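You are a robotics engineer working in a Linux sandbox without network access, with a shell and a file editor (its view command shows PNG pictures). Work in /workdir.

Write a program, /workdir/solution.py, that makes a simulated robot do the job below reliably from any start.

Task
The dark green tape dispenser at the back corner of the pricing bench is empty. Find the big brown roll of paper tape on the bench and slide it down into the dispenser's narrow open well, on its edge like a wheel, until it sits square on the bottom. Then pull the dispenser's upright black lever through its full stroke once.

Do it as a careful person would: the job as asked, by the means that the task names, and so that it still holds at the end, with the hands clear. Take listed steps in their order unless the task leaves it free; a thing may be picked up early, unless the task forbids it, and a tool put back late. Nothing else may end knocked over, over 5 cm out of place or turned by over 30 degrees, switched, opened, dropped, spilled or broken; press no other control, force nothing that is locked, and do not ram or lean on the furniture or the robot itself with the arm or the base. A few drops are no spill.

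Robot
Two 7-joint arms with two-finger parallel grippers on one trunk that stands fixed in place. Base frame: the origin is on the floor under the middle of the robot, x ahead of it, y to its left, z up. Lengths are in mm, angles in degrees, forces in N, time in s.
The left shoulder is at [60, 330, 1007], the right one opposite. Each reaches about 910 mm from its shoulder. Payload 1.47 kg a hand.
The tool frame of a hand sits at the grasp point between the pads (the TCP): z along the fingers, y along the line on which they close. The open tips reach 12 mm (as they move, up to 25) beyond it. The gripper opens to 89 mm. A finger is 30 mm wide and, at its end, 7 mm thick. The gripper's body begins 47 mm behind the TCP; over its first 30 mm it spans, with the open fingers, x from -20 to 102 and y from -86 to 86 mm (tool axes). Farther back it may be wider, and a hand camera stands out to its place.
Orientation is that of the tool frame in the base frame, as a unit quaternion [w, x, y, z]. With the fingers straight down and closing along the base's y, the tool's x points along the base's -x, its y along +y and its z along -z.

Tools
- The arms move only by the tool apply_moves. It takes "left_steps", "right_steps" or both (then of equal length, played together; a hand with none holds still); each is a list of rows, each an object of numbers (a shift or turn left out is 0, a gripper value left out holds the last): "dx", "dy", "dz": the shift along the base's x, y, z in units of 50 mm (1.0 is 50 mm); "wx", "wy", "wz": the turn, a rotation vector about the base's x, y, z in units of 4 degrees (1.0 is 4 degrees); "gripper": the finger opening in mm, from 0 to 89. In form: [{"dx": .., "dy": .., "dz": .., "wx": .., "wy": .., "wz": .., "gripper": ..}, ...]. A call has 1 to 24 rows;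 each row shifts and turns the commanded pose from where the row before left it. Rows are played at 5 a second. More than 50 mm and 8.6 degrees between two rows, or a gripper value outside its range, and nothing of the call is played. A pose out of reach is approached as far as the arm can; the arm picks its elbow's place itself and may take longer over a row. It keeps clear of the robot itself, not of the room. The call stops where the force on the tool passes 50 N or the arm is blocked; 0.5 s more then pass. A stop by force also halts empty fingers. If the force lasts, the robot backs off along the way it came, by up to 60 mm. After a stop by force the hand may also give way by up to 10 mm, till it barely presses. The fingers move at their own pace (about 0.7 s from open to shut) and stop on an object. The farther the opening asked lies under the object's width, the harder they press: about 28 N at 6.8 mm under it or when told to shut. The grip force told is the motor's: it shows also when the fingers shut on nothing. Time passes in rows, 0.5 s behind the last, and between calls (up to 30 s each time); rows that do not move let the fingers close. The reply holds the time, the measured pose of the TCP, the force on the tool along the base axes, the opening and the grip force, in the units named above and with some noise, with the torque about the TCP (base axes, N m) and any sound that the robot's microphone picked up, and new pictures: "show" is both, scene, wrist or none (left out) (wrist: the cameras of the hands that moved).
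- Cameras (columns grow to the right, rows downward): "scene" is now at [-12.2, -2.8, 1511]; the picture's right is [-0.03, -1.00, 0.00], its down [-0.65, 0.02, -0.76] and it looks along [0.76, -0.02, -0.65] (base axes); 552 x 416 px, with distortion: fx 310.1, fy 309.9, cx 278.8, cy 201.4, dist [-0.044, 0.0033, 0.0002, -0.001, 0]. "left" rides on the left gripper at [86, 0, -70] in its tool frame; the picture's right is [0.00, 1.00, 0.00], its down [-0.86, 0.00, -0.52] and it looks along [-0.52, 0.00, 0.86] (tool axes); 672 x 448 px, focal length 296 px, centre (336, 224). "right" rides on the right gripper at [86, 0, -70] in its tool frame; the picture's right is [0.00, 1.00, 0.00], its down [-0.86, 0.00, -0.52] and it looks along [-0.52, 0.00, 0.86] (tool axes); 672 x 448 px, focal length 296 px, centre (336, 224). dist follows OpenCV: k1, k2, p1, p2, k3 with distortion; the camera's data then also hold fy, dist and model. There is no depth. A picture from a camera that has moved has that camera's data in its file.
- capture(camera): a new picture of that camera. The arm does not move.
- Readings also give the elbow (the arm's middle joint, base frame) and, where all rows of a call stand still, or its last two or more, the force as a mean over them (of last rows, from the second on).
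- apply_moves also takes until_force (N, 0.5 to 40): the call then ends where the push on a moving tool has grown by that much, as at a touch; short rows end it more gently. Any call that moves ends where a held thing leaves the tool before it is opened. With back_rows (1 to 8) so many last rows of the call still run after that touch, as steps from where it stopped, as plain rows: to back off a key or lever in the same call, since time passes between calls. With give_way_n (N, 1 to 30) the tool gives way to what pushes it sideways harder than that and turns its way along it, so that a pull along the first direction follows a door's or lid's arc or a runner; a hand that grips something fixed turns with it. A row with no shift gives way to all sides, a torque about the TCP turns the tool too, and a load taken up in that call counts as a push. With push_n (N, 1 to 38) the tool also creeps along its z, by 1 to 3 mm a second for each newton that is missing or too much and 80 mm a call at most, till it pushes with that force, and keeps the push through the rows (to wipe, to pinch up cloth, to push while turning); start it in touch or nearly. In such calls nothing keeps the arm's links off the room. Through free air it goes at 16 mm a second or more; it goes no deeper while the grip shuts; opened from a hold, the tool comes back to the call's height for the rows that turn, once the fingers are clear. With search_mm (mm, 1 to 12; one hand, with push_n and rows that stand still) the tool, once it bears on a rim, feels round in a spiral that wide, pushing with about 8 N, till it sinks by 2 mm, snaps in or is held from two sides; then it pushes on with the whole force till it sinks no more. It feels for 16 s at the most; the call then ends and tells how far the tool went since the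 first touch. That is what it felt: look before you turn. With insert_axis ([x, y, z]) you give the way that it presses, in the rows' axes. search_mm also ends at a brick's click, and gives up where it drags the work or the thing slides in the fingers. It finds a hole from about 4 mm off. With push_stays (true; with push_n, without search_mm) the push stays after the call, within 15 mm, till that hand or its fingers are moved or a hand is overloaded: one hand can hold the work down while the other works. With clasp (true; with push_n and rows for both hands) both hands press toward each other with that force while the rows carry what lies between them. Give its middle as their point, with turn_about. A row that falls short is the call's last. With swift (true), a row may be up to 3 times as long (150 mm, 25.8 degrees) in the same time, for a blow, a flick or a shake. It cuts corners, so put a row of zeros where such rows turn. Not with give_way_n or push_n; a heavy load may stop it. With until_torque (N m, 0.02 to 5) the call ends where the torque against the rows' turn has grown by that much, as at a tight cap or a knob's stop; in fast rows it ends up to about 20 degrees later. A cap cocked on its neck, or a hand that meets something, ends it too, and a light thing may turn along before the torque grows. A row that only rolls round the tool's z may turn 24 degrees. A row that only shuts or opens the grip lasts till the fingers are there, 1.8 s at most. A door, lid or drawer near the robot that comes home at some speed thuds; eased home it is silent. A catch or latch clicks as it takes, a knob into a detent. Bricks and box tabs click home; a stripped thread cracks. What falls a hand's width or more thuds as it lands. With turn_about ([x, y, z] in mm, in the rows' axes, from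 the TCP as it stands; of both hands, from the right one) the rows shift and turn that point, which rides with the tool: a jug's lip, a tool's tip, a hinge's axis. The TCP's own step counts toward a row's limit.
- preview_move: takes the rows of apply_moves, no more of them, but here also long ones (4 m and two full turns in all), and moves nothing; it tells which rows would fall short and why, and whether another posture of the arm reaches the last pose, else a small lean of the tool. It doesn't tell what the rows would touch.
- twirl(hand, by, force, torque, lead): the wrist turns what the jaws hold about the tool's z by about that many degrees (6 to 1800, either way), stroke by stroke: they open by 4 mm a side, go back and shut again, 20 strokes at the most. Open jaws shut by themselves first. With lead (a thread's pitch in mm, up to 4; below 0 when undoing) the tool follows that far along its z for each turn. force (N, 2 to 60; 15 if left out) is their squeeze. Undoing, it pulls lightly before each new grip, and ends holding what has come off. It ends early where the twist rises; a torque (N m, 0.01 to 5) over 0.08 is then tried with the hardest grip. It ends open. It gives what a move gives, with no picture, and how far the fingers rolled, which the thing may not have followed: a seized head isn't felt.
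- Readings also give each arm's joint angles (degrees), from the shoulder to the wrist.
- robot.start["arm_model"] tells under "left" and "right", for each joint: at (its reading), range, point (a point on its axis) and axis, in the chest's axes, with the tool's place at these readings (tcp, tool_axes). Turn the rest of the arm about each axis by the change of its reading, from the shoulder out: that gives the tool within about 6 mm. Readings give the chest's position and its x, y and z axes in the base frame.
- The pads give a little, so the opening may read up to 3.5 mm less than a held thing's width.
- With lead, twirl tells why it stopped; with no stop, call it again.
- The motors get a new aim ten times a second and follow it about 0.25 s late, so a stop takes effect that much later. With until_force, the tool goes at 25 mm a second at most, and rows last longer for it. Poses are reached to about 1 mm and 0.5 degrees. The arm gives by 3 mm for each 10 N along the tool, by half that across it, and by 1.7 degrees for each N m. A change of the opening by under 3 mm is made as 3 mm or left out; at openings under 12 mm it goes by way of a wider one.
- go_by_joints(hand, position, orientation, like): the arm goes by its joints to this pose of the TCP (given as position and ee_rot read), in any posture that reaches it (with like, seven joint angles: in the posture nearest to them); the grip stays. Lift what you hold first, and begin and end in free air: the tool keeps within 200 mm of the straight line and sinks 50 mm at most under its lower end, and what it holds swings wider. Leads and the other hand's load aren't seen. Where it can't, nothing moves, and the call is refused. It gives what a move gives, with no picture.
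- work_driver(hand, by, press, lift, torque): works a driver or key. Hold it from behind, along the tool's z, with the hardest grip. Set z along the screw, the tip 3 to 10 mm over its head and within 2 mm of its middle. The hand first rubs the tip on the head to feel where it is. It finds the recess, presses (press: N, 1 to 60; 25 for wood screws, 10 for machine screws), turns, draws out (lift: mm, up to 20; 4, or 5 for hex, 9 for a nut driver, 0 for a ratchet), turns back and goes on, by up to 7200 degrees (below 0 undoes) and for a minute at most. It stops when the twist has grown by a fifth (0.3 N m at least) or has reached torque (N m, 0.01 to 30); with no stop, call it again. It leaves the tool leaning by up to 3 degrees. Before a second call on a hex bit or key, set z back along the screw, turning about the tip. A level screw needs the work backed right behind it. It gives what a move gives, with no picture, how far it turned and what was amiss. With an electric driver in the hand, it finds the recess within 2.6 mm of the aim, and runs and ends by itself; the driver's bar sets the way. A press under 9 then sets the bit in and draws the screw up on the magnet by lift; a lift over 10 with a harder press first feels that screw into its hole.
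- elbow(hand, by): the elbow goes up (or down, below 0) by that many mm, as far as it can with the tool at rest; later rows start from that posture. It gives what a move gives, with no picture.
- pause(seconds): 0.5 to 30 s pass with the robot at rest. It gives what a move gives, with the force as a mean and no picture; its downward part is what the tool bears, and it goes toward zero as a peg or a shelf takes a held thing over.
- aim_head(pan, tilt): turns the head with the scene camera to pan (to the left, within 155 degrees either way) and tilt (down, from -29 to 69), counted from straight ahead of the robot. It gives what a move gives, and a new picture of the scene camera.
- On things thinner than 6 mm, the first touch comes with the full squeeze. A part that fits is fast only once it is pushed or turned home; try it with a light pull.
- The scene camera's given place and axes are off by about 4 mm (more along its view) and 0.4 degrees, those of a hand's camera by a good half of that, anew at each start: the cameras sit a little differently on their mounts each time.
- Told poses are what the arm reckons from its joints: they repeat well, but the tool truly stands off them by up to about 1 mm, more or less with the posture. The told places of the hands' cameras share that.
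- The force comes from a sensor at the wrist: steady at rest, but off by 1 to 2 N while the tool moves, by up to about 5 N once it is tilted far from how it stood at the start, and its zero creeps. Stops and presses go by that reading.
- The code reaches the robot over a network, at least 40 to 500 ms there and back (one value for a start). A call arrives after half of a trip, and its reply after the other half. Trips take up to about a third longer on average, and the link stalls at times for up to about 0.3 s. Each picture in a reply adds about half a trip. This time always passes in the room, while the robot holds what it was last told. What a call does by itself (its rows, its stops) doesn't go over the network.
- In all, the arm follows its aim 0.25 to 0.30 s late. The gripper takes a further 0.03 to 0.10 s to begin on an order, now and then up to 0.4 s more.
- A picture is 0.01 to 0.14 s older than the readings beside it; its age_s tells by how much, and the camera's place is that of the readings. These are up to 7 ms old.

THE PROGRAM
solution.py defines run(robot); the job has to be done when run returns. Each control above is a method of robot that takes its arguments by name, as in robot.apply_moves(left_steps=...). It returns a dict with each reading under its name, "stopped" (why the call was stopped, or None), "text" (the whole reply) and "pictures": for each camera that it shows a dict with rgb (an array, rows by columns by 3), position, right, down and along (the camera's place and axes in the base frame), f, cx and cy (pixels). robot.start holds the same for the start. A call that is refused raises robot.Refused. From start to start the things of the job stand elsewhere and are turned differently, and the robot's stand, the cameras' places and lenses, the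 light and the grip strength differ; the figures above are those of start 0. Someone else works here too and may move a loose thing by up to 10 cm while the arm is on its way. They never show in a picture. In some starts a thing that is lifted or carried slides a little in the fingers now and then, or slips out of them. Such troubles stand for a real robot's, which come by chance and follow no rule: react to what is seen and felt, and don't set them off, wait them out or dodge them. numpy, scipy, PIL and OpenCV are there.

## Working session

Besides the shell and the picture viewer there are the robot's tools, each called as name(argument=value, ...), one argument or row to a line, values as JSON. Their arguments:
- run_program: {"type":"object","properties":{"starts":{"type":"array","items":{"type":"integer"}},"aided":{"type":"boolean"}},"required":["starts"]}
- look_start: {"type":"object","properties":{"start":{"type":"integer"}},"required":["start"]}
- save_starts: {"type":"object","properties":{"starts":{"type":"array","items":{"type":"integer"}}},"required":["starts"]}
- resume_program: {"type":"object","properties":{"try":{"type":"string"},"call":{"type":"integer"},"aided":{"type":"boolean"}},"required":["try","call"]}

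Start 0 reads:
time: 0.0
left_position: [303.3, 103.6, 1273.3]
left_ee_rot: [-0.001, 0.001, 1.0, 0.0]
left_force: [0.0, 0.0, 0.0]
left_torque: [0.0, 0.0, 0.0]
left_grip_width: 88.8
left_gripper_force: 0.1
left_joint angles: [40.0, -14.1, 2.1, 78.8, 0.7, 115.3, -137.8]
left_elbow: [42.9, 342.1, 1304.0]
right_position: [329.6, -211.2, 1217.5]
right_ee_rot: [0.0, 0.0, 1.0, 0.0]
right_force: [0.0, 0.0, 0.0]
right_torque: [0.0, 0.0, 0.0]
right_grip_width: 88.8
right_gripper_force: 0.1
right_joint angles: [71.3, -33.0, -26.7, 99.8, -15.1, 109.7, -136.8]
right_elbow: [44.1, -452.1, 1278.1]
chest position: [-0.1, -0.0, 1007.0]
chest axes: [[1.0, -0.0004, 0.0], [0.0004, 1.0, 0.0], [0.0, 0.0, 1.0]]
head pan, tilt: [-1.8, 40.5]
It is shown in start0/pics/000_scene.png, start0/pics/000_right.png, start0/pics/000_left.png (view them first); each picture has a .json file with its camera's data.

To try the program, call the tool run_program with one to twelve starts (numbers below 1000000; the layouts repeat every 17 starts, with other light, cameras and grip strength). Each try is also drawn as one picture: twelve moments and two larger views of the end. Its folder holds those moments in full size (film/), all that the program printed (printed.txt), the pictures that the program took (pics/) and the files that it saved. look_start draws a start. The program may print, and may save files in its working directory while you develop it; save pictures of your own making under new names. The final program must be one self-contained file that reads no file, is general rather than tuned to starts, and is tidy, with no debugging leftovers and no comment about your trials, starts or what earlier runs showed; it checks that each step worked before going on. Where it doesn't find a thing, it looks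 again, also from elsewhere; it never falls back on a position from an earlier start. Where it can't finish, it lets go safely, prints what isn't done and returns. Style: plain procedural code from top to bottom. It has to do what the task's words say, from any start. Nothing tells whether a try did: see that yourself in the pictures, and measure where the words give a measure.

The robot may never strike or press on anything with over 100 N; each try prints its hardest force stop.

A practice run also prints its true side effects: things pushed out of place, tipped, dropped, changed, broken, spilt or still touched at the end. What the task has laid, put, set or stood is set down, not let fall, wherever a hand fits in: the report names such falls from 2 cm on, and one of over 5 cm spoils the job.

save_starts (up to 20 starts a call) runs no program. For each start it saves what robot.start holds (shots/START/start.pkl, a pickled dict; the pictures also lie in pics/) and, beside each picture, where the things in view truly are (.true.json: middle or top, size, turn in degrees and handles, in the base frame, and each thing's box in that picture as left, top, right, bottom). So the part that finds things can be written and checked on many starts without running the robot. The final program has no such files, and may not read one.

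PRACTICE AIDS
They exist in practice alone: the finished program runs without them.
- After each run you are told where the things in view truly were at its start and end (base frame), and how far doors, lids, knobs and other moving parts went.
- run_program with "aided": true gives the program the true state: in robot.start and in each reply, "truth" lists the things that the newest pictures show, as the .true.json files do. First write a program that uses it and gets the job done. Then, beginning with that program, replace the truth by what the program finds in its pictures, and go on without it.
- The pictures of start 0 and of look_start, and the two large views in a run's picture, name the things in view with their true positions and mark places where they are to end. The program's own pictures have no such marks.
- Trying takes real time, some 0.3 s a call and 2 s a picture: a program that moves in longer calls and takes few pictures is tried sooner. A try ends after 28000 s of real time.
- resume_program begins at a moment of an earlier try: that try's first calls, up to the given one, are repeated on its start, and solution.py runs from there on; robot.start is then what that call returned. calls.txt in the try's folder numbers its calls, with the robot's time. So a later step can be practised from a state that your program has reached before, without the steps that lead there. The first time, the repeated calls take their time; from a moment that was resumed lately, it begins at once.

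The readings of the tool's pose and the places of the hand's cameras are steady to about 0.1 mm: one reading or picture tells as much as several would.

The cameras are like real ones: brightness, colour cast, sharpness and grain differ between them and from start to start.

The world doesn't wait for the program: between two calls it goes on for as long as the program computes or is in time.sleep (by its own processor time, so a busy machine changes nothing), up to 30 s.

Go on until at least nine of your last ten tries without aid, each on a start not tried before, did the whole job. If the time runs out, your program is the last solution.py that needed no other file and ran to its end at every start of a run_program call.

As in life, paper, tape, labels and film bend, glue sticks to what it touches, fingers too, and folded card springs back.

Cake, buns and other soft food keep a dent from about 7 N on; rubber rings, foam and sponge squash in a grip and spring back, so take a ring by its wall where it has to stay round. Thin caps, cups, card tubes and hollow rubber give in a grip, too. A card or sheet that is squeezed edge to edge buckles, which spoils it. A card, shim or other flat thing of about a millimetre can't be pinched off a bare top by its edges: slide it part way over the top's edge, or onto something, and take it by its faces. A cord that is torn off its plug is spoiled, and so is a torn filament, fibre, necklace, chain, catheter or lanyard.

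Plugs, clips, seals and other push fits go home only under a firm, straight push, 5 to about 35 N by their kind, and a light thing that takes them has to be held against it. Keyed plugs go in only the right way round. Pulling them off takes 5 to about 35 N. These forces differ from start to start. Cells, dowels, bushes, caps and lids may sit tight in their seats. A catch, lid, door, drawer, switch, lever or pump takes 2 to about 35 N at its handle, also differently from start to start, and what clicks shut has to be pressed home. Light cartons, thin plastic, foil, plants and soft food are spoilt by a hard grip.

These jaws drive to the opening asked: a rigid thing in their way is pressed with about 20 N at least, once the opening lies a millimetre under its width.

```bash
cd /workdir; ls -laR . | head -50; cat start0/pics/*.json; nproc; python3 -c "import cv2,scipy,numpy;print(cv2.__version__,scipy.__version__,numpy.__version__)"
```

```text
.:
total 16
drwxr-xr-x  4 agent agent 4096 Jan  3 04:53 .
drwxr-xr-x 22 root  root  4096 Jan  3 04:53 ..
drwxr-xr-x  2 agent agent 4096 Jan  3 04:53 pics
drwxr-xr-x  3 agent agent 4096 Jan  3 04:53 start0

./pics:
total 8
drwxr-xr-x 2 agent agent 4096 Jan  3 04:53 .
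drwxr-xr-x 4 agent agent 4096 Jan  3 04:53 ..

./start0:
total 12
drwxr-xr-x 3 agent agent 4096 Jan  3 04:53 .
drwxr-xr-x 4 agent agent 4096 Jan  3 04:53 ..
drwxr-xr-x 2 agent agent 4096 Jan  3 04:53 pics

./start0/pics:
total 1032
drwxr-xr-x 2 agent agent   4096 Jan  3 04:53 .
drwxr-xr-x 3 agent agent   4096 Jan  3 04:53 ..
-rw-r--r-- 1 agent agent    192 Jan  1  1970 000_left.json
-rw-r--r-- 1 agent agent 394675 Jan  1  1970 000_left.png
-rw-r--r-- 1 agent agent    195 Jan  1  1970 000_right.json
-rw-r--r-- 1 agent agent 334907 Jan  1  1970 000_right.png
-rw-r--r-- 1 agent agent    271 Jan  1  1970 000_scene.json
-rw-r--r-- 1 agent agent 300568 Jan  1  1970 000_scene.png
{"position": [217.4, 102.4, 1344.4], "right": [0.0007, 1.0, -0.0012], "down": [0.8572, -0.0, 0.5149], "along": [0.5149, -0.0014, -0.8572], "f": 296.1, "cx": 336.0, "cy": 224.0, "age_s": 0.045}{"position": [244.8, -210.4, 1286.4], "right": [-0.0011, 1.0, -0.0009], "down": [0.8558, 0.0014, 0.5172], "along": [0.5172, -0.0002, -0.8558], "f": 296.1, "cx": 336.0, "cy": 224.0, "age_s": 0.05}{"position": [-12.2, -2.8, 1511.0], "right": [-0.0311, -0.9995, 0.0], "down": [-0.6496, 0.0202, -0.76], "along": [0.7597, -0.0236, -0.6499], "f": 310.1, "cx": 278.8, "cy": 201.4, "fy": 309.9, "dist": [-0.044, 0.0033, 0.0002, -0.001, 0], "model": "radial", "age_s": 0.057}2
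4.12.0 1.16.1 2.3.5
```

View /workdir/start0/pics/000_scene.png

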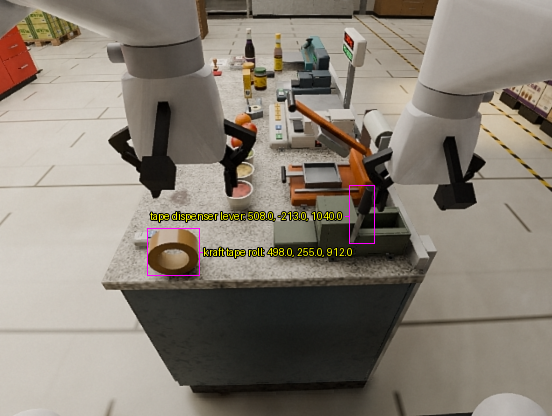

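View /workdir/start0/pics/000_right.png

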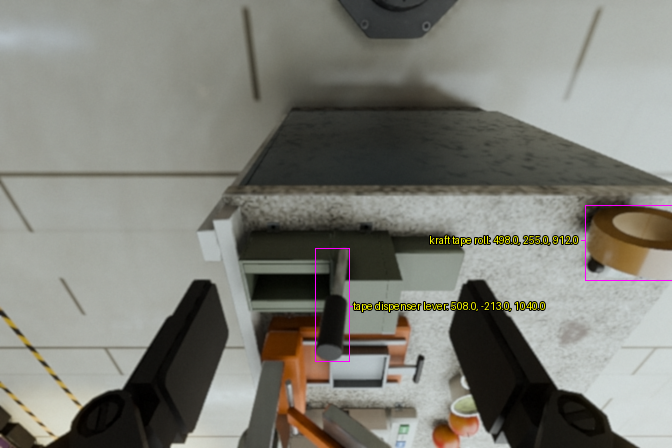

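View /workdir/start0/pics/000_left.png

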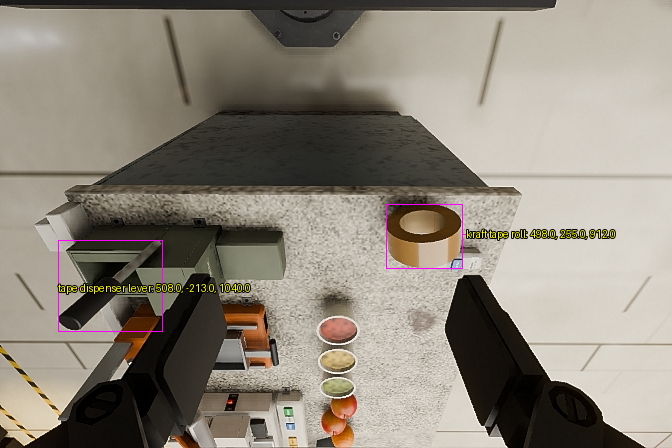

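save_starts(
  starts=[0,1,2,3,4,5,6,7,8,9,10,11,12,13,14,15,16],
)

```text
shots/0: start.pkl, pics/000_scene.true.json, pics/000_right.true.json, pics/000_left.true.json
shots/1: start.pkl, pics/000_scene.true.json, pics/000_right.true.json, pics/000_left.true.json
shots/2: start.pkl, pics/000_scene.true.json, pics/000_right.true.json, pics/000_left.true.json
shots/3: start.pkl, pics/000_scene.true.json, pics/000_right.true.json, pics/000_left.true.json
shots/4: start.pkl, pics/000_scene.true.json, pics/000_right.true.json, pics/000_left.true.json
shots/5: start.pkl, pics/000_scene.true.json, pics/000_right.true.json, pics/000_left.true.json
shots/6: start.pkl, pics/000_scene.true.json, pics/000_right.true.json, pics/000_left.true.json
shots/7: start.pkl, pics/000_scene.true.json, pics/000_right.true.json, pics/000_left.true.json
shots/8: start.pkl, pics/000_scene.true.json, pics/000_right.true.json, pics/000_left.true.json
shots/9: start.pkl, pics/000_scene.true.json, pics/000_right.true.json, pics/000_left.true.json
shots/10: start.pkl, pics/000_scene.true.json, pics/000_right.true.json, pics/000_left.true.json
shots/11: start.pkl, pics/000_scene.true.json, pics/000_right.true.json, pics/000_left.true.json
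shots/12: start.pkl, pics/000_scene.true.json, pics/000_right.true.json, pics/000_left.true.json
shots/13: start.pkl, pics/000_scene.true.json, pics/000_right.true.json, pics/000_left.true.json
shots/14: start.pkl, pics/000_scene.true.json, pics/000_right.true.json, pics/000_left.true.json
shots/15: start.pkl, pics/000_scene.true.json, pics/000_right.true.json, pics/000_left.true.json
shots/16: start.pkl, pics/000_scene.true.json, pics/000_right.true.json, pics/000_left.true.json
```

look_start(
  start=1,
)

```text
time: 0.0
left_position: [319.9, 226.0, 1291.9]
left_ee_rot: [0.0, 0.0, 1.0, 0.0]
left_force: [0.0, 0.0, 0.0]
left_torque: [0.0, 0.0, 0.0]
left_grip_width: 88.8
left_gripper_force: 0.0
left_joint angles: [67.4, -24.6, -25.5, 79.9, -12.2, 122.0, -142.6]
left_elbow: [51.1, 411.9, 1292.9]
right_position: [372.4, -120.1, 1213.1]
right_ee_rot: [0.0, 0.001, 1.0, 0.0]
right_force: [0.0, 0.0, 0.0]
right_torque: [0.0, 0.0, 0.0]
right_grip_width: 88.8
right_gripper_force: 0.1
right_joint angles: [50.6, -13.4, -13.3, 89.3, -3.1, 103.6, -143.0]
right_elbow: [57.9, -351.9, 1304.0]
chest position: [0.1, -0.1, 1007.0]
chest axes: [[1.0, -0.0004, 0.0], [0.0004, 1.0, 0.0], [0.0, 0.0, 1.0]]
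head pan, tilt: [13.0, 58.1]
pictures: runs/002_start1/pics/000_scene.png, runs/002_start1/pics/000_right.png, runs/002_start1/pics/000_left.png
```

```bash
cd /workdir; ls shots/0/pics; for i in 0 1; do for c in scene right left; do cat shots/$i/pics/000_$c.true.json; echo; done; done; python3 -c "
import pickle
d=pickle.load(open('shots/0/start.pkl','rb'))
for k,v in d.items():
    if k=='pictures':
        for c,p in v.items(): print(c,{a:b for a,b in p.items() if a!='rgb'})
    else: print(k,':',v)
"
python3 -c "
from PIL import Image
for n,ids in enumerate([range(0,9),range(9,17)]):
    im=Image.new('RGB',(552*3,416*3))
    for j,i in enumerate(ids):
        im.paste(Image.open(f'shots/{i}/pics/000_scene.png'),(552*(j%3),416*(j//3)))
    im.save(f'm{n}.png')
"
```

```text
000_left.json
000_left.png
000_left.true.json
000_right.json
000_right.png
000_right.true.json
000_scene.json
000_scene.png
000_scene.true.json
{"time_s": 0.0, "things": [{"name": "kraft tape roll", "centre": [498.0, 255.0, 912.0], "size": [50.0, 124.0, 124.0], "yaw": 10.0, "tilt": 0, "foot_top_z": [850.0, 974.0], "box": [147, 228, 199, 275]}, {"name": "tape dispenser lever", "centre": [508.0, -213.0, 1040.0], "handles": [[508.0, -216.0, 1065.0]], "moves": "turns", "axis": [-1.0, 0.0, 0.0], "pivot": [508.0, -200.0, 930.0], "now": -0.0, "shut_open": [0.0, 60.0], "box": [349, 185, 374, 243]}]}
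{"time_s": 0.0, "things": [{"name": "kraft tape roll", "centre": [498.0, 255.0, 912.0], "size": [50.0, 124.0, 124.0], "yaw": 10.0, "tilt": 0, "foot_top_z": [850.0, 974.0], "box": [585, 205, 672, 280]}, {"name": "tape dispenser lever", "centre": [508.0, -213.0, 1040.0], "handles": [[508.0, -216.0, 1065.0]], "moves": "turns", "axis": [-1.0, 0.0, 0.0], "pivot": [508.0, -200.0, 930.0], "now": -0.0, "shut_open": [0.0, 60.0], "box": [315, 248, 349, 361]}]}
{"time_s": 0.0, "things": [{"name": "kraft tape roll", "centre": [498.0, 255.0, 912.0], "size": [50.0, 124.0, 124.0], "yaw": 10.0, "tilt": 0, "foot_top_z": [850.0, 974.0], "box": [386, 204, 462, 268]}, {"name": "tape dispenser lever", "centre": [508.0, -213.0, 1040.0], "handles": [[508.0, -216.0, 1065.0]], "moves": "turns", "axis": [-1.0, 0.0, 0.0], "pivot": [508.0, -200.0, 930.0], "now": -0.0, "shut_open": [0.0, 60.0], "box": [58, 240, 162, 331]}]}
{"time_s": 0.0, "things": [{"name": "kraft tape roll", "centre": [340.0, 453.0, 912.0], "size": [50.0, 124.0, 124.0], "yaw": -7.0, "tilt": 80, "foot_top_z": [840.0, 984.0], "box": [109, 142, 168, 191]}, {"name": "tape dispenser roll well", "top": [425.0, -138.0, 862.0], "size": [58.0, 132.0], "yaw": 180.0}, {"name": "tape dispenser lever", "centre": [358.0, -63.0, 1040.0], "handles": [[358.0, -66.0, 1065.0]], "moves": "turns", "axis": [-1.0, 0.0, 0.0], "pivot": [358.0, -50.0, 930.0], "now": -0.0, "shut_open": [0.0, 60.0], "box": [345, 138, 386, 198]}, {"name": "tub sealer press lever", "centre": [680.0, -23.0, 1068.0], "handles": [[680.0, 92.0, 1166.0]], "moves": "turns", "axis": [-1.0, 0.0, 0.0], "pivot": [680.0, -145.0, 990.0], "now": -0.0, "shut_open": [0.0, 35.0], "box": [308, -12, 407, 111]}, {"name": "tub sealer power switch", "centre": [567.0, -60.0, 871.0], "handles": [[562.0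, -60.0, 869.0]], "moves": "turns", "axis": [0.0, 1.0, 0.0], "pivot": [577.0, -60.0, 876.0], "now": -25.0, "shut_open": [-25.0, 25.0]}, {"name": "cabbage pickle tub", "centre": [498.0, 260.0, 880.0], "size": [94.0, 94.0, 60.0], "yaw": 180.0, "tilt": 0, "foot_top_z": [850.0, 910.0], "box": [215, 121, 252, 159]}]}
{"time_s": 0.0, "things": [{"name": "kraft tape roll", "centre": [340.0, 453.0, 912.0], "size": [50.0, 124.0, 124.0], "yaw": -7.0, "tilt": 80, "foot_top_z": [840.0, 984.0]}, {"name": "tape dispenser roll well", "top": [425.0, -138.0, 862.0], "size": [58.0, 132.0], "yaw": 180.0}, {"name": "tape dispenser lever", "centre": [358.0, -63.0, 1040.0], "handles": [[358.0, -66.0, 1065.0]], "moves": "turns", "axis": [-1.0, 0.0, 0.0], "pivot": [358.0, -50.0, 930.0], "now": -0.0, "shut_open": [0.0, 60.0], "box": [386, 112, 431, 191]}, {"name": "tub sealer press lever", "centre": [680.0, -23.0, 1068.0], "handles": [[680.0, 92.0, 1166.0]], "moves": "turns", "axis": [-1.0, 0.0, 0.0], "pivot": [680.0, -145.0, 990.0], "now": -0.0, "shut_open": [0.0, 35.0], "box": [313, 301, 495, 445]}, {"name": "tub sealer power switch", "centre": [567.0, -60.0, 871.0], "handles": [[562.0, -60.0, 869.0]], "moves": "turns", "axis": [0.0, 1.0, 0.0], "pivot": [577.0, -60.0, 876.0], "now": -25.0, "shut_open": [-25.0, 25.0], "box": [366, 233, 376, 249]}, {"name": "cabbage pickle tub", "centre": [498.0, 260.0, 880.0], "size": [94.0, 94.0, 60.0], "yaw": 180.0, "tilt": 0, "foot_top_z": [850.0, 910.0], "box": [545, 177, 633, 242]}]}
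{"time_s": 0.0, "things": [{"name": "kraft tape roll", "centre": [340.0, 453.0, 912.0], "size": [50.0, 124.0, 124.0], "yaw": -7.0, "tilt": 80, "foot_top_z": [840.0, 984.0], "box": [441, 102, 542, 159]}, {"name": "tape dispenser roll well", "top": [425.0, -138.0, 862.0], "size": [58.0, 132.0], "yaw": 180.0}, {"name": "tape dispenser lever", "centre": [358.0, -63.0, 1040.0], "handles": [[358.0, -66.0, 1065.0]], "moves": "turns", "axis": [-1.0, 0.0, 0.0], "pivot": [358.0, -50.0, 930.0], "now": -0.0, "shut_open": [0.0, 60.0], "box": [20, 140, 153, 206]}, {"name": "tub sealer press lever", "centre": [680.0, -23.0, 1068.0], "handles": [[680.0, 92.0, 1166.0]], "moves": "turns", "axis": [-1.0, 0.0, 0.0], "pivot": [680.0, -145.0, 990.0], "now": -0.0, "shut_open": [0.0, 35.0], "box": [115, 289, 250, 443]}, {"name": "tub sealer power switch", "centre": [567.0, -60.0, 871.0], "handles": [[562.0, -60.0, 869.0]], "moves": "turns", "axis": [0.0, 1.0, 0.0], "pivot": [577.0, -60.0, 876.0], "now": -25.0, "shut_open": [-25.0, 25.0], "box": [188, 234, 199, 247]}, {"name": "cabbage pickle tub", "centre": [498.0, 260.0, 880.0], "size": [94.0, 94.0, 60.0], "yaw": 180.0, "tilt": 0, "foot_top_z": [850.0, 910.0], "box": [328, 187, 382, 242]}]}
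stopped : None
text : time: 0.0
left_position: [303.3, 103.6, 1273.3]
left_ee_rot: [-0.001, 0.001, 1.0, 0.0]
left_force: [0.0, 0.0, 0.0]
left_torque: [0.0, 0.0, 0.0]
left_grip_width: 88.8
left_gripper_force: 0.1
left_joint angles: [40.0, -14.1, 2.1, 78.8, 0.7, 115.3, -137.8]
left_elbow: [42.9, 342.1, 1304.0]
right_position: [329.6, -211.2, 1217.5]
right_ee_rot: [0.0, 0.0, 1.0, 0.0]
right_force: [0.0, 0.0, 0.0]
right_torque: [0.0, 0.0, 0.0]
right_grip_width: 88.8
right_gripper_force: 0.1
right_joint angles: [71.3, -33.0, -26.7, 99.8, -15.1, 109.7, -136.8]
right_elbow: [44.1, -452.1, 1278.1]
chest position: [-0.1, -0.0, 1007.0]
chest axes: [[1.0, -0.0004, 0.0], [0.0004, 1.0, 0.0], [0.0, 0.0, 1.0]]
head pan, tilt: [-1.8, 40.5]
time : 0.0
left_position : [303.3, 103.6, 1273.3]
left_ee_rot : [-0.001, 0.001, 1.0, 0.0]
left_force : [0.0, 0.0, 0.0]
left_torque : [0.0, 0.0, 0.0]
left_grip_width : 88.8
left_gripper_force : 0.1
left_joint angles : [40.0, -14.1, 2.1, 78.8, 0.7, 115.3, -137.8]
left_elbow : [42.9, 342.1, 1304.0]
right_position : [329.6, -211.2, 1217.5]
right_ee_rot : [0.0, 0.0, 1.0, 0.0]
right_force : [0.0, 0.0, 0.0]
right_torque : [0.0, 0.0, 0.0]
right_grip_width : 88.8
right_gripper_force : 0.1
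right_joint angles : [71.3, -33.0, -26.7, 99.8, -15.1, 109.7, -136.8]
right_elbow : [44.1, -452.1, 1278.1]
chest position : [-0.1, -0.0, 1007.0]
chest axes : [[1.0, -0.0004, 0.0], [0.0004, 1.0, 0.0], [0.0, 0.0, 1.0]]
head pan, tilt : [-1.8, 40.5]
scene {'position': array([ -12.2,   -2.8, 1511. ]), 'right': array([-0.0311, -0.9995,  0.    ]), 'down': array([-0.6496,  0.0202, -0.76  ]), 'along': array([ 0.7597, -0.0236, -0.6499]), 'f': 310.1, 'cx': 278.8, 'cy': 201.4, 'fy': 309.9, 'dist': array([-0.044 ,  0.0033,  0.0002, -0.001 ,  0.    ]), 'model': 'radial', 'age_s': 0.057}
right {'position': array([ 244.8, -210.4, 1286.4]), 'right': array([-1.1e-03,  1.0e+00, -9.0e-04]), 'down': array([0.8558, 0.0014, 0.5172]), 'along': array([ 5.172e-01, -2.000e-04, -8.558e-01]), 'f': 296.1, 'cx': 336.0, 'cy': 224.0, 'age_s': 0.05}
left {'position': array([ 217.4,  102.4, 1344.4]), 'right': array([ 7.0e-04,  1.0e+00, -1.2e-03]), 'down': array([ 0.8572, -0.    ,  0.5149]), 'along': array([ 0.5149, -0.0014, -0.8572]), 'f': 296.1, 'cx': 336.0, 'cy': 224.0, 'age_s': 0.045}
arm_model : {'left': {'at': [39.98, -14.07, 2.07, 78.8, 0.67, 115.34, -137.84], 'range': [[-175.0, 175.0], [-116.0, 118.0], [-175.0, 175.0], [-3.0, 181.0], [-175.0, 175.0], [-95.0, 178.0], [-175.0, 175.0]], 'point': [[60.0, 330.0, 0.0], [60.0, 330.0, 0.0], [5.4, 375.8, 284.2], [43.2, 341.6, 297.0], [247.6, 155.1, 513.2], [247.6, 155.1, 513.2], [303.6, 104.0, 416.1]], 'axis': [[0.0, 0.0, -1.0], [0.6426, 0.7662, 0.0], [0.1863, -0.1563, -0.97], [0.6689, 0.7433, 0.0088], [-0.6697, 0.6078, -0.4267], [0.6727, 0.7399, -0.0019], [0.0023, 0.0004, 1.0]], 'slides': [False, False, False, False, False, False, False], 'tcp': [303.2, 103.9, 266.3], 'tool_axes': [[-1.0, 0.0021, 0.0023], [0.0021, 1.0, -0.0005], [-0.0023, -0.0004, -1.0]]},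 'right': {'at': [71.31, -33.04, -26.75, 99.76, -15.12, 109.72, -136.82], 'range': [[-175.0, 175.0], [-116.0, 118.0], [-175.0, 175.0], [-3.0, 181.0], [-175.0, 175.0], [-95.0, 178.0], [-175.0, 175.0]], 'point': [[60.0, -330.0, 0.0], [60.0, -330.0, 0.0], [8.8, -481.3, 245.6], [43.8, -451.7, 271.2], [274.2, -263.1, 457.3], [274.2, -263.1, 457.3], [329.7, -211.0, 360.3]], 'axis': [[0.0, 0.0, 1.0], [-0.9473, 0.3205, 0.0], [-0.1748, -0.5165, 0.8383], [-0.725, 0.6436, 0.2454], [0.6862, 0.6442, 0.3378], [-0.6844, 0.7291, -0.0002], [0.0003, 0.0001, -1.0]], 'slides': [False, False, False, False, False, False, False], 'tcp': [329.7, -211.0, 210.5], 'tool_axes': [[-1.0, -0.0001, -0.0003], [-0.0001, 1.0, 0.0001], [0.0003, 0.0001, -1.0]]}}
```

View /workdir/m0.png

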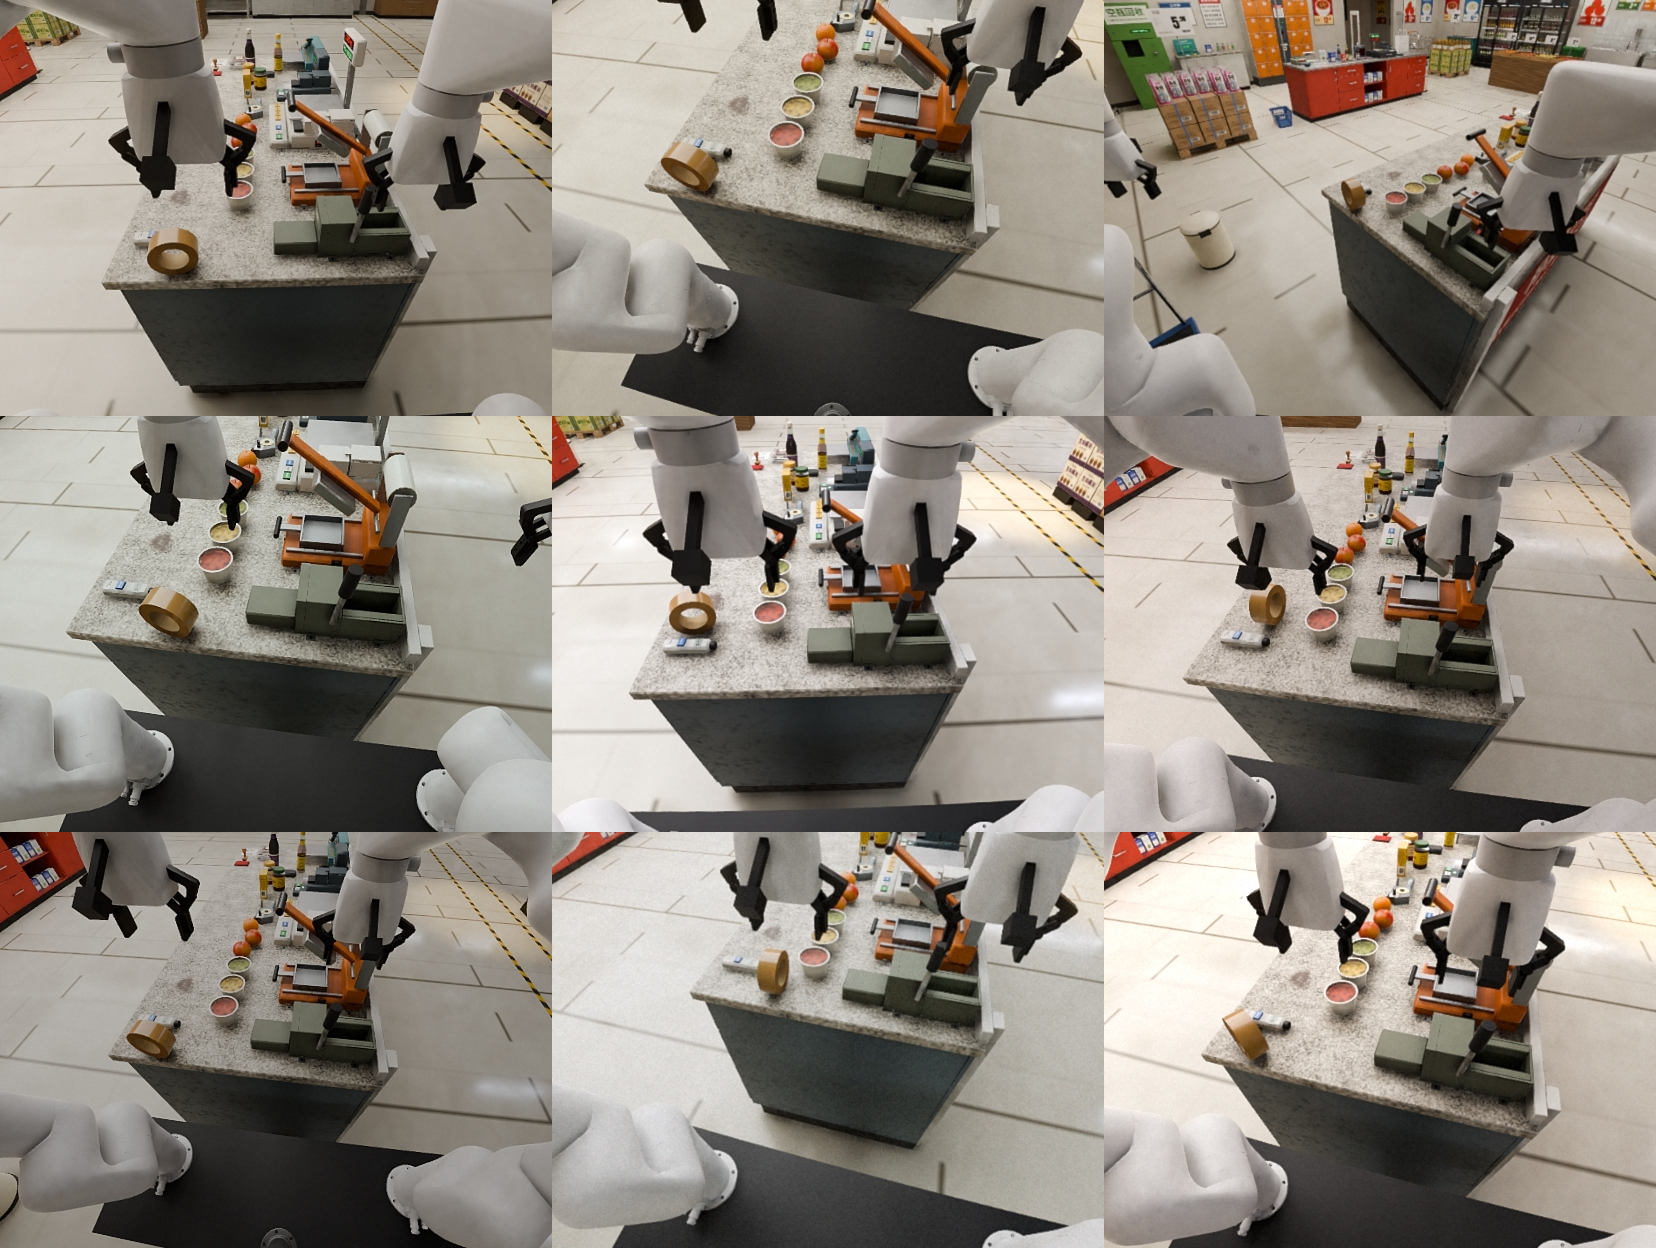

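View /workdir/m1.png

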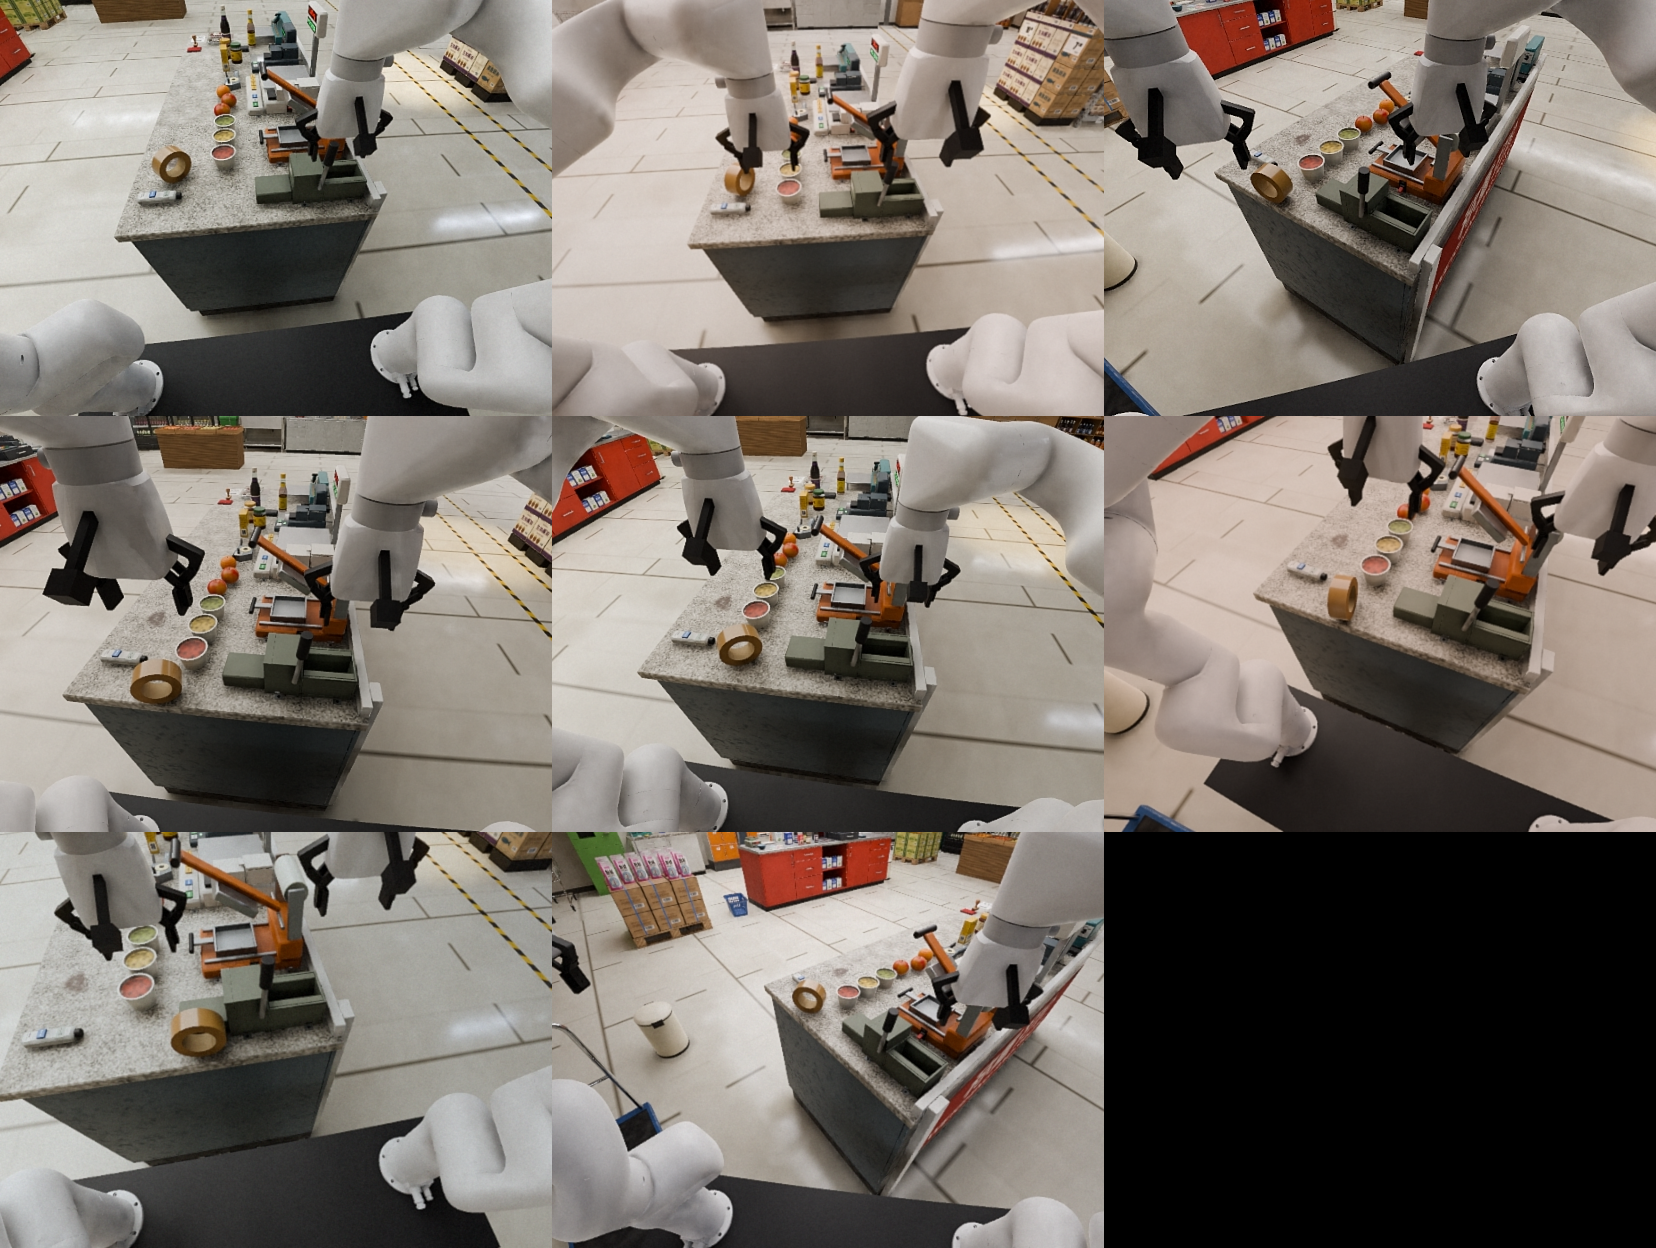

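```bash
cd /workdir; python3 -c "
import json,pickle
for i in range(17):
    T={}
    for c in ['scene','right','left']:
        for t in json.load(open(f'shots/{i}/pics/000_{c}.true.json'))['things']:
            t.pop('box',None);T[t['name']]=t
    d=pickle.load(open(f'shots/{i}/start.pkl','rb'))
    print(i,d['left_position'],d['right_position'],d['head pan, tilt'],d['chest position'],[ (p['f'],p['rgb'].shape, p.get('dist')) for p in d['pictures'].values()])
    for k,t in T.items():
        if 'tape' in k: print('   ',t)
    print('    ',[k for k in T if 'tape' not in k])
"
python3 -c "
from PIL import Image
for c in ['left','right']:
  for n,ids in enumerate([range(0,9),range(9,17)]):
    im=Image.new('RGB',(672*3,448*3))
    for j,i in enumerate(ids):
        im.paste(Image.open(f'shots/{i}/pics/000_{c}.png'),(672*(j%3),448*(j//3)))
    im.save(f'm{c}{n}.png')
"
```

```text
0 [303.3, 103.6, 1273.3] [329.6, -211.2, 1217.5] [-1.8, 40.5] [-0.1, -0.0, 1007.0] [(310.1, (416, 552, 3), array([-0.044 ,  0.0033,  0.0002, -0.001 ,  0.    ])), (296.1, (448, 672, 3), None), (296.1, (448, 672, 3), None)]
    {'name': 'kraft tape roll', 'centre': [498.0, 255.0, 912.0], 'size': [50.0, 124.0, 124.0], 'yaw': 10.0, 'tilt': 0, 'foot_top_z': [850.0, 974.0]}
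    {'name': 'tape dispenser lever', 'centre': [508.0, -213.0, 1040.0], 'handles': [[508.0, -216.0, 1065.0]], 'moves': 'turns', 'axis': [-1.0, 0.0, 0.0], 'pivot': [508.0, -200.0, 930.0], 'now': -0.0, 'shut_open': [0.0, 60.0]}
     []
1 [319.9, 226.0, 1291.9] [372.4, -120.1, 1213.1] [13.0, 58.1] [0.1, -0.1, 1007.0] [(303.1, (416, 552, 3), array([-0.044 ,  0.0033,  0.0002, -0.001 ,  0.    ])), (296.1, (448, 672, 3), None), (296.1, (448, 672, 3), None)]
    {'name': 'kraft tape roll', 'centre': [340.0, 453.0, 912.0], 'size': [50.0, 124.0, 124.0], 'yaw': -7.0, 'tilt': 80, 'foot_top_z': [840.0, 984.0]}
    {'name': 'tape dispenser roll well', 'top': [425.0, -138.0, 862.0], 'size': [58.0, 132.0], 'yaw': 180.0}
    {'name': 'tape dispenser lever', 'centre': [358.0, -63.0, 1040.0], 'handles': [[358.0, -66.0, 1065.0]], 'moves': 'turns', 'axis': [-1.0, 0.0, 0.0], 'pivot': [358.0, -50.0, 930.0], 'now': -0.0, 'shut_open': [0.0, 60.0]}
     ['tub sealer press lever', 'tub sealer power switch', 'cabbage pickle tub']
2 [471.6, 641.3, 1169.4] [327.5, -213.7, 1195.3] [3.5, 36.2] [-0.1, 0.1, 1006.9] [(265.6, (416, 552, 3), array([-0.044 ,  0.0033,  0.0002, -0.001 ,  0.    ])), (296.1, (448, 672, 3), None), (296.1, (448, 672, 3), None)]
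    {'name': 'kraft tape roll', 'centre': [868.0, 178.0, 912.0], 'size': [50.0, 124.0, 124.0], 'yaw': 125.0, 'tilt': 0, 'foot_top_z': [850.0, 974.0]}
    {'name': 'tape dispenser lever', 'centre': [562.0, -156.0, 1040.0], 'handles': [[560.0, -158.0, 1065.0]], 'moves': 'turns', 'axis': [-0.71, 0.71, 0.0], 'pivot': [571.0, -147.0, 930.0], 'now': -0.0, 'shut_open': [0.0, 60.0]}
     []
3 [347.5, 181.5, 1195.7] [327.2, -330.2, 1196.0] [8.0, 55.6] [0.2, -0.0, 1006.9] [(313.7, (416, 552, 3), array([-0.044 ,  0.0033,  0.0002, -0.001 ,  0.    ])), (296.1, (448, 672, 3), None), (296.1, (448, 672, 3), None)]
    {'name': 'kraft tape roll', 'centre': [350.0, 321.0, 911.0], 'size': [50.0, 124.0, 124.0], 'yaw': -10.0, 'tilt': 7, 'foot_top_z': [842.0, 981.0]}
    {'name': 'tape dispenser lever', 'centre': [358.0, -63.0, 1040.0], 'handles': [[358.0, -66.0, 1065.0]], 'moves': 'turns', 'axis': [-1.0, 0.0, 0.0], 'pivot': [358.0, -50.0, 930.0], 'now': -0.0, 'shut_open': [0.0, 60.0]}
     ['cabbage pickle tub', 'tub sealer press lever', 'radish pickle tub']
4 [298.2, 116.0, 1273.4] [306.1, -96.3, 1256.7] [-1.5, 43.9] [-0.1, 0.1, 1007.0] [(306.7, (416, 552, 3), array([-0.044 ,  0.0033,  0.0002, -0.001 ,  0.    ])), (296.1, (448, 672, 3), None), (296.1, (448, 672, 3), None)]
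    {'name': 'kraft tape roll', 'centre': [623.0, 379.0, 912.0], 'size': [50.0, 124.0, 124.0], 'yaw': -160.0, 'tilt': 0, 'foot_top_z': [850.0, 974.0]}
    {'name': 'tape dispenser lever', 'centre': [458.0, -163.0, 1040.0], 'handles': [[458.0, -166.0, 1065.0]], 'moves': 'turns', 'axis': [-1.0, 0.0, 0.0], 'pivot': [458.0, -150.0, 930.0], 'now': -0.0, 'shut_open': [0.0, 60.0]}
     []
5 [328.8, 212.6, 1198.0] [387.7, -51.3, 1197.0] [7.9, 46.4] [0.1, -0.0, 1007.1] [(283.5, (416, 552, 3), array([-0.044 ,  0.0033,  0.0002, -0.001 ,  0.    ])), (296.1, (448, 672, 3), None), (296.1, (448, 672, 3), None)]
    {'name': 'kraft tape roll', 'centre': [546.0, 435.0, 912.0], 'size': [50.0, 124.0, 124.0], 'yaw': 87.0, 'tilt': 0, 'foot_top_z': [850.0, 974.0]}
    {'name': 'tape dispenser roll well', 'top': [425.0, -138.0, 862.0], 'size': [58.0, 132.0], 'yaw': 180.0}
    {'name': 'tape dispenser lever', 'centre': [358.0, -63.0, 1040.0], 'handles': [[358.0, -66.0, 1065.0]], 'moves': 'turns', 'axis': [-1.0, 0.0, 0.0], 'pivot': [358.0, -50.0, 930.0], 'now': -0.0, 'shut_open': [0.0, 60.0]}
     ['tub sealer press lever', 'cabbage pickle tub', 'tub sealer power switch', 'tub sealer carriage', 'radish pickle tub', 'thermometer read key', 'infrared thermometer']
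6 [305.6, 245.5, 1295.0] [382.9, -82.9, 1211.3] [7.5, 53.6] [-0.1, -0.1, 1007.1] [(246.6, (416, 552, 3), array([-0.044 ,  0.0033,  0.0002, -0.001 ,  0.    ])), (296.1, (448, 672, 3), None), (296.1, (448, 672, 3), None)]
    {'name': 'kraft tape roll', 'centre': [338.0, 435.0, 912.0], 'size': [50.0, 124.0, 124.0], 'yaw': -5.0, 'tilt': 0, 'foot_top_z': [850.0, 974.0]}
    {'name': 'tape dispenser roll well', 'top': [425.0, -138.0, 862.0], 'size': [58.0, 132.0], 'yaw': 180.0}
    {'name': 'tape dispenser lever', 'centre': [358.0, -63.0, 1040.0], 'handles': [[358.0, -66.0, 1065.0]], 'moves': 'turns', 'axis': [-1.0, 0.0, 0.0], 'pivot': [358.0, -50.0, 930.0], 'now': -0.0, 'shut_open': [0.0, 60.0]}
     ['tub sealer press lever', 'tub sealer power switch', 'tub sealer carriage']
7 [345.9, 183.7, 1236.4] [379.5, -95.4, 1229.1] [14.8, 52.3] [0.1, 0.2, 1007.1] [(307.8, (416, 552, 3), array([-0.044 ,  0.0033,  0.0002, -0.001 ,  0.    ])), (296.1, (448, 672, 3), None), (296.1, (448, 672, 3), None)]
    {'name': 'kraft tape roll', 'centre': [583.0, 348.0, 912.0], 'size': [50.0, 124.0, 124.0], 'yaw': 93.0, 'tilt': 0, 'foot_top_z': [850.0, 974.0]}
    {'name': 'tape dispenser lever', 'centre': [558.0, -63.0, 1040.0], 'handles': [[558.0, -66.0, 1065.0]], 'moves': 'turns', 'axis': [-1.0, 0.0, 0.0], 'pivot': [558.0, -50.0, 930.0], 'now': -0.0, 'shut_open': [0.0, 60.0]}
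     []
8 [323.4, 220.3, 1230.4] [319.8, -20.8, 1227.8] [14.6, 50.4] [-0.1, -0.0, 1007.0] [(309.6, (416, 552, 3), array([-0.044 ,  0.0033,  0.0002, -0.001 ,  0.    ])), (296.1, (448, 672, 3), None), (296.1, (448, 672, 3), None)]
    {'name': 'kraft tape roll', 'centre': [351.0, 469.0, 912.0], 'size': [50.0, 124.0, 124.0], 'yaw': -32.0, 'tilt': 0, 'foot_top_z': [850.0, 974.0]}
    {'name': 'tape dispenser lever', 'centre': [358.0, -63.0, 1040.0], 'handles': [[358.0, -66.0, 1065.0]], 'moves': 'turns', 'axis': [-1.0, 0.0, 0.0], 'pivot': [358.0, -50.0, 930.0], 'now': -0.0, 'shut_open': [0.0, 60.0]}
     ['tub sealer press lever', 'cabbage pickle tub', 'tub sealer power switch']
9 [379.9, 570.4, 1213.1] [353.8, -168.8, 1200.4] [-6.7, 49.2] [-0.0, -0.3, 1006.9] [(253.7, (416, 552, 3), array([-0.044 ,  0.0033,  0.0002, -0.001 ,  0.    ])), (296.1, (448, 672, 3), None), (296.1, (448, 672, 3), None)]
    {'name': 'kraft tape roll', 'centre': [700.0, 288.0, 912.0], 'size': [50.0, 124.0, 124.0], 'yaw': 42.0, 'tilt': 0, 'foot_top_z': [850.0, 974.0]}
    {'name': 'tape dispenser lever', 'centre': [508.0, -213.0, 1040.0], 'handles': [[508.0, -216.0, 1065.0]], 'moves': 'turns', 'axis': [-1.0, 0.0, 0.0], 'pivot': [508.0, -200.0, 930.0], 'now': -0.0, 'shut_open': [0.0, 60.0]}
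     []
10 [380.5, 92.4, 1211.1] [276.6, -161.0, 1287.9] [-3.9, 46.2] [0.0, 0.1, 1006.9] [(237.1, (416, 552, 3), array([-0.044 ,  0.0033,  0.0002, -0.001 ,  0.    ])), (296.1, (448, 672, 3), None), (296.1, (448, 672, 3), None)]
    {'name': 'kraft tape roll', 'centre': [699.0, 298.0, 912.0], 'size': [50.0, 124.0, 124.0], 'yaw': 67.0, 'tilt': 0, 'foot_top_z': [850.0, 974.0]}
    {'name': 'tape dispenser lever', 'centre': [508.0, -213.0, 1040.0], 'handles': [[508.0, -216.0, 1065.0]], 'moves': 'turns', 'axis': [-1.0, 0.0, 0.0], 'pivot': [508.0, -200.0, 930.0], 'now': -0.0, 'shut_open': [0.0, 60.0]}
     ['cabbage pickle tub']
11 [358.7, 157.3, 1259.3] [339.2, -195.3, 1236.6] [-13.2, 44.8] [-0.3, 0.1, 1006.9] [(280.7, (416, 552, 3), array([-0.044 ,  0.0033,  0.0002, -0.001 ,  0.    ])), (296.1, (448, 672, 3), None), (296.1, (448, 672, 3), None)]
    {'name': 'kraft tape roll', 'centre': [719.0, 179.0, 912.0], 'size': [50.0, 124.0, 124.0], 'yaw': -35.0, 'tilt': 0, 'foot_top_z': [850.0, 974.0]}
    {'name': 'tape dispenser roll well', 'top': [486.0, -186.0, 862.0], 'size': [58.0, 132.0], 'yaw': 135.0}
    {'name': 'tape dispenser lever', 'centre': [492.0, -86.0, 1040.0], 'handles': [[489.0, -88.0, 1065.0]], 'moves': 'turns', 'axis': [-0.71, 0.71, 0.0], 'pivot': [501.0, -76.0, 930.0], 'now': -0.0, 'shut_open': [0.0, 60.0]}
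     []
12 [251.4, 198.1, 1295.2] [308.2, -87.4, 1243.1] [5.7, 40.7] [-0.1, 0.2, 1007.0] [(274.2, (416, 552, 3), array([-0.044 ,  0.0033,  0.0002, -0.001 ,  0.    ])), (296.1, (448, 672, 3), None), (296.1, (448, 672, 3), None)]
    {'name': 'kraft tape roll', 'centre': [383.0, 358.0, 912.0], 'size': [50.0, 124.0, 124.0], 'yaw': 20.0, 'tilt': 0, 'foot_top_z': [850.0, 974.0]}
    {'name': 'tape dispenser lever', 'centre': [408.0, -13.0, 1040.0], 'handles': [[408.0, -16.0, 1065.0]], 'moves': 'turns', 'axis': [-1.0, 0.0, 0.0], 'pivot': [408.0, 0.0, 930.0], 'now': -0.0, 'shut_open': [0.0, 60.0]}
     []
13 [333.8, 203.7, 1268.4] [383.7, -79.5, 1196.2] [7.4, 43.6] [0.1, -0.0, 1007.0] [(265.6, (416, 552, 3), array([-0.044 ,  0.0033,  0.0002, -0.001 ,  0.    ])), (296.1, (448, 672, 3), None), (296.1, (448, 672, 3), None)]
    {'name': 'kraft tape roll', 'centre': [447.0, 338.0, 912.0], 'size': [50.0, 124.0, 124.0], 'yaw': 33.0, 'tilt': 0, 'foot_top_z': [850.0, 974.0]}
    {'name': 'tape dispenser lever', 'centre': [408.0, -13.0, 1040.0], 'handles': [[408.0, -16.0, 1065.0]], 'moves': 'turns', 'axis': [-1.0, 0.0, 0.0], 'pivot': [408.0, 0.0, 930.0], 'now': -0.0, 'shut_open': [0.0, 60.0]}
     ['tub sealer press lever', 'tub sealer power switch']
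14 [343.5, 188.4, 1261.7] [377.0, -105.1, 1224.0] [22.6, 52.5] [0.1, 0.1, 1007.2] [(275.7, (416, 552, 3), array([-0.044 ,  0.0033,  0.0002, -0.001 ,  0.    ])), (296.1, (448, 672, 3), None), (296.1, (448, 672, 3), None)]
    {'name': 'kraft tape roll', 'centre': [399.0, 336.0, 912.0], 'size': [50.0, 124.0, 124.0], 'yaw': 102.0, 'tilt': 0, 'foot_top_z': [850.0, 974.0]}
    {'name': 'tape dispenser lever', 'centre': [408.0, -13.0, 1040.0], 'handles': [[408.0, -16.0, 1065.0]], 'moves': 'turns', 'axis': [-1.0, 0.0, 0.0], 'pivot': [408.0, 0.0, 930.0], 'now': -0.0, 'shut_open': [0.0, 60.0]}
     ['tub sealer press lever', 'tub sealer power switch']
15 [369.6, 131.5, 1196.3] [344.0, -187.9, 1249.6] [-10.4, 55.2] [-0.0, -0.0, 1007.2] [(307.2, (416, 552, 3), array([-0.044 ,  0.0033,  0.0002, -0.001 ,  0.    ])), (296.1, (448, 672, 3), None), (296.1, (448, 672, 3), None)]
    {'name': 'kraft tape roll', 'centre': [398.0, 101.0, 912.0], 'size': [50.0, 124.0, 124.0], 'yaw': 1.0, 'tilt': 0, 'foot_top_z': [850.0, 974.0]}
    {'name': 'tape dispenser lever', 'centre': [408.0, -63.0, 1040.0], 'handles': [[408.0, -66.0, 1065.0]], 'moves': 'turns', 'axis': [-1.0, 0.0, 0.0], 'pivot': [408.0, -50.0, 930.0], 'now': -0.0, 'shut_open': [0.0, 60.0]}
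     ['cabbage pickle tub', 'tub sealer press lever']
16 [282.4, 521.7, 1277.3] [338.7, -196.9, 1215.0] [6.7, 45.0] [-0.1, 0.0, 1007.1] [(258.5, (416, 552, 3), array([-0.044 ,  0.0033,  0.0002, -0.001 ,  0.    ])), (296.1, (448, 672, 3), None), (296.1, (448, 672, 3), None)]
    {'name': 'kraft tape roll', 'centre': [770.0, 183.0, 912.0], 'size': [50.0, 124.0, 124.0], 'yaw': -9.0, 'tilt': 0, 'foot_top_z': [850.0, 974.0]}
    {'name': 'tape dispenser roll well', 'top': [486.0, -186.0, 862.0], 'size': [58.0, 132.0], 'yaw': 135.0}
    {'name': 'tape dispenser lever', 'centre': [492.0, -86.0, 1040.0], 'handles': [[489.0, -88.0, 1065.0]], 'moves': 'turns', 'axis': [-0.71, 0.71, 0.0], 'pivot': [501.0, -76.0, 930.0], 'now': -0.0, 'shut_open': [0.0, 60.0]}
     ['tub sealer press lever']
```

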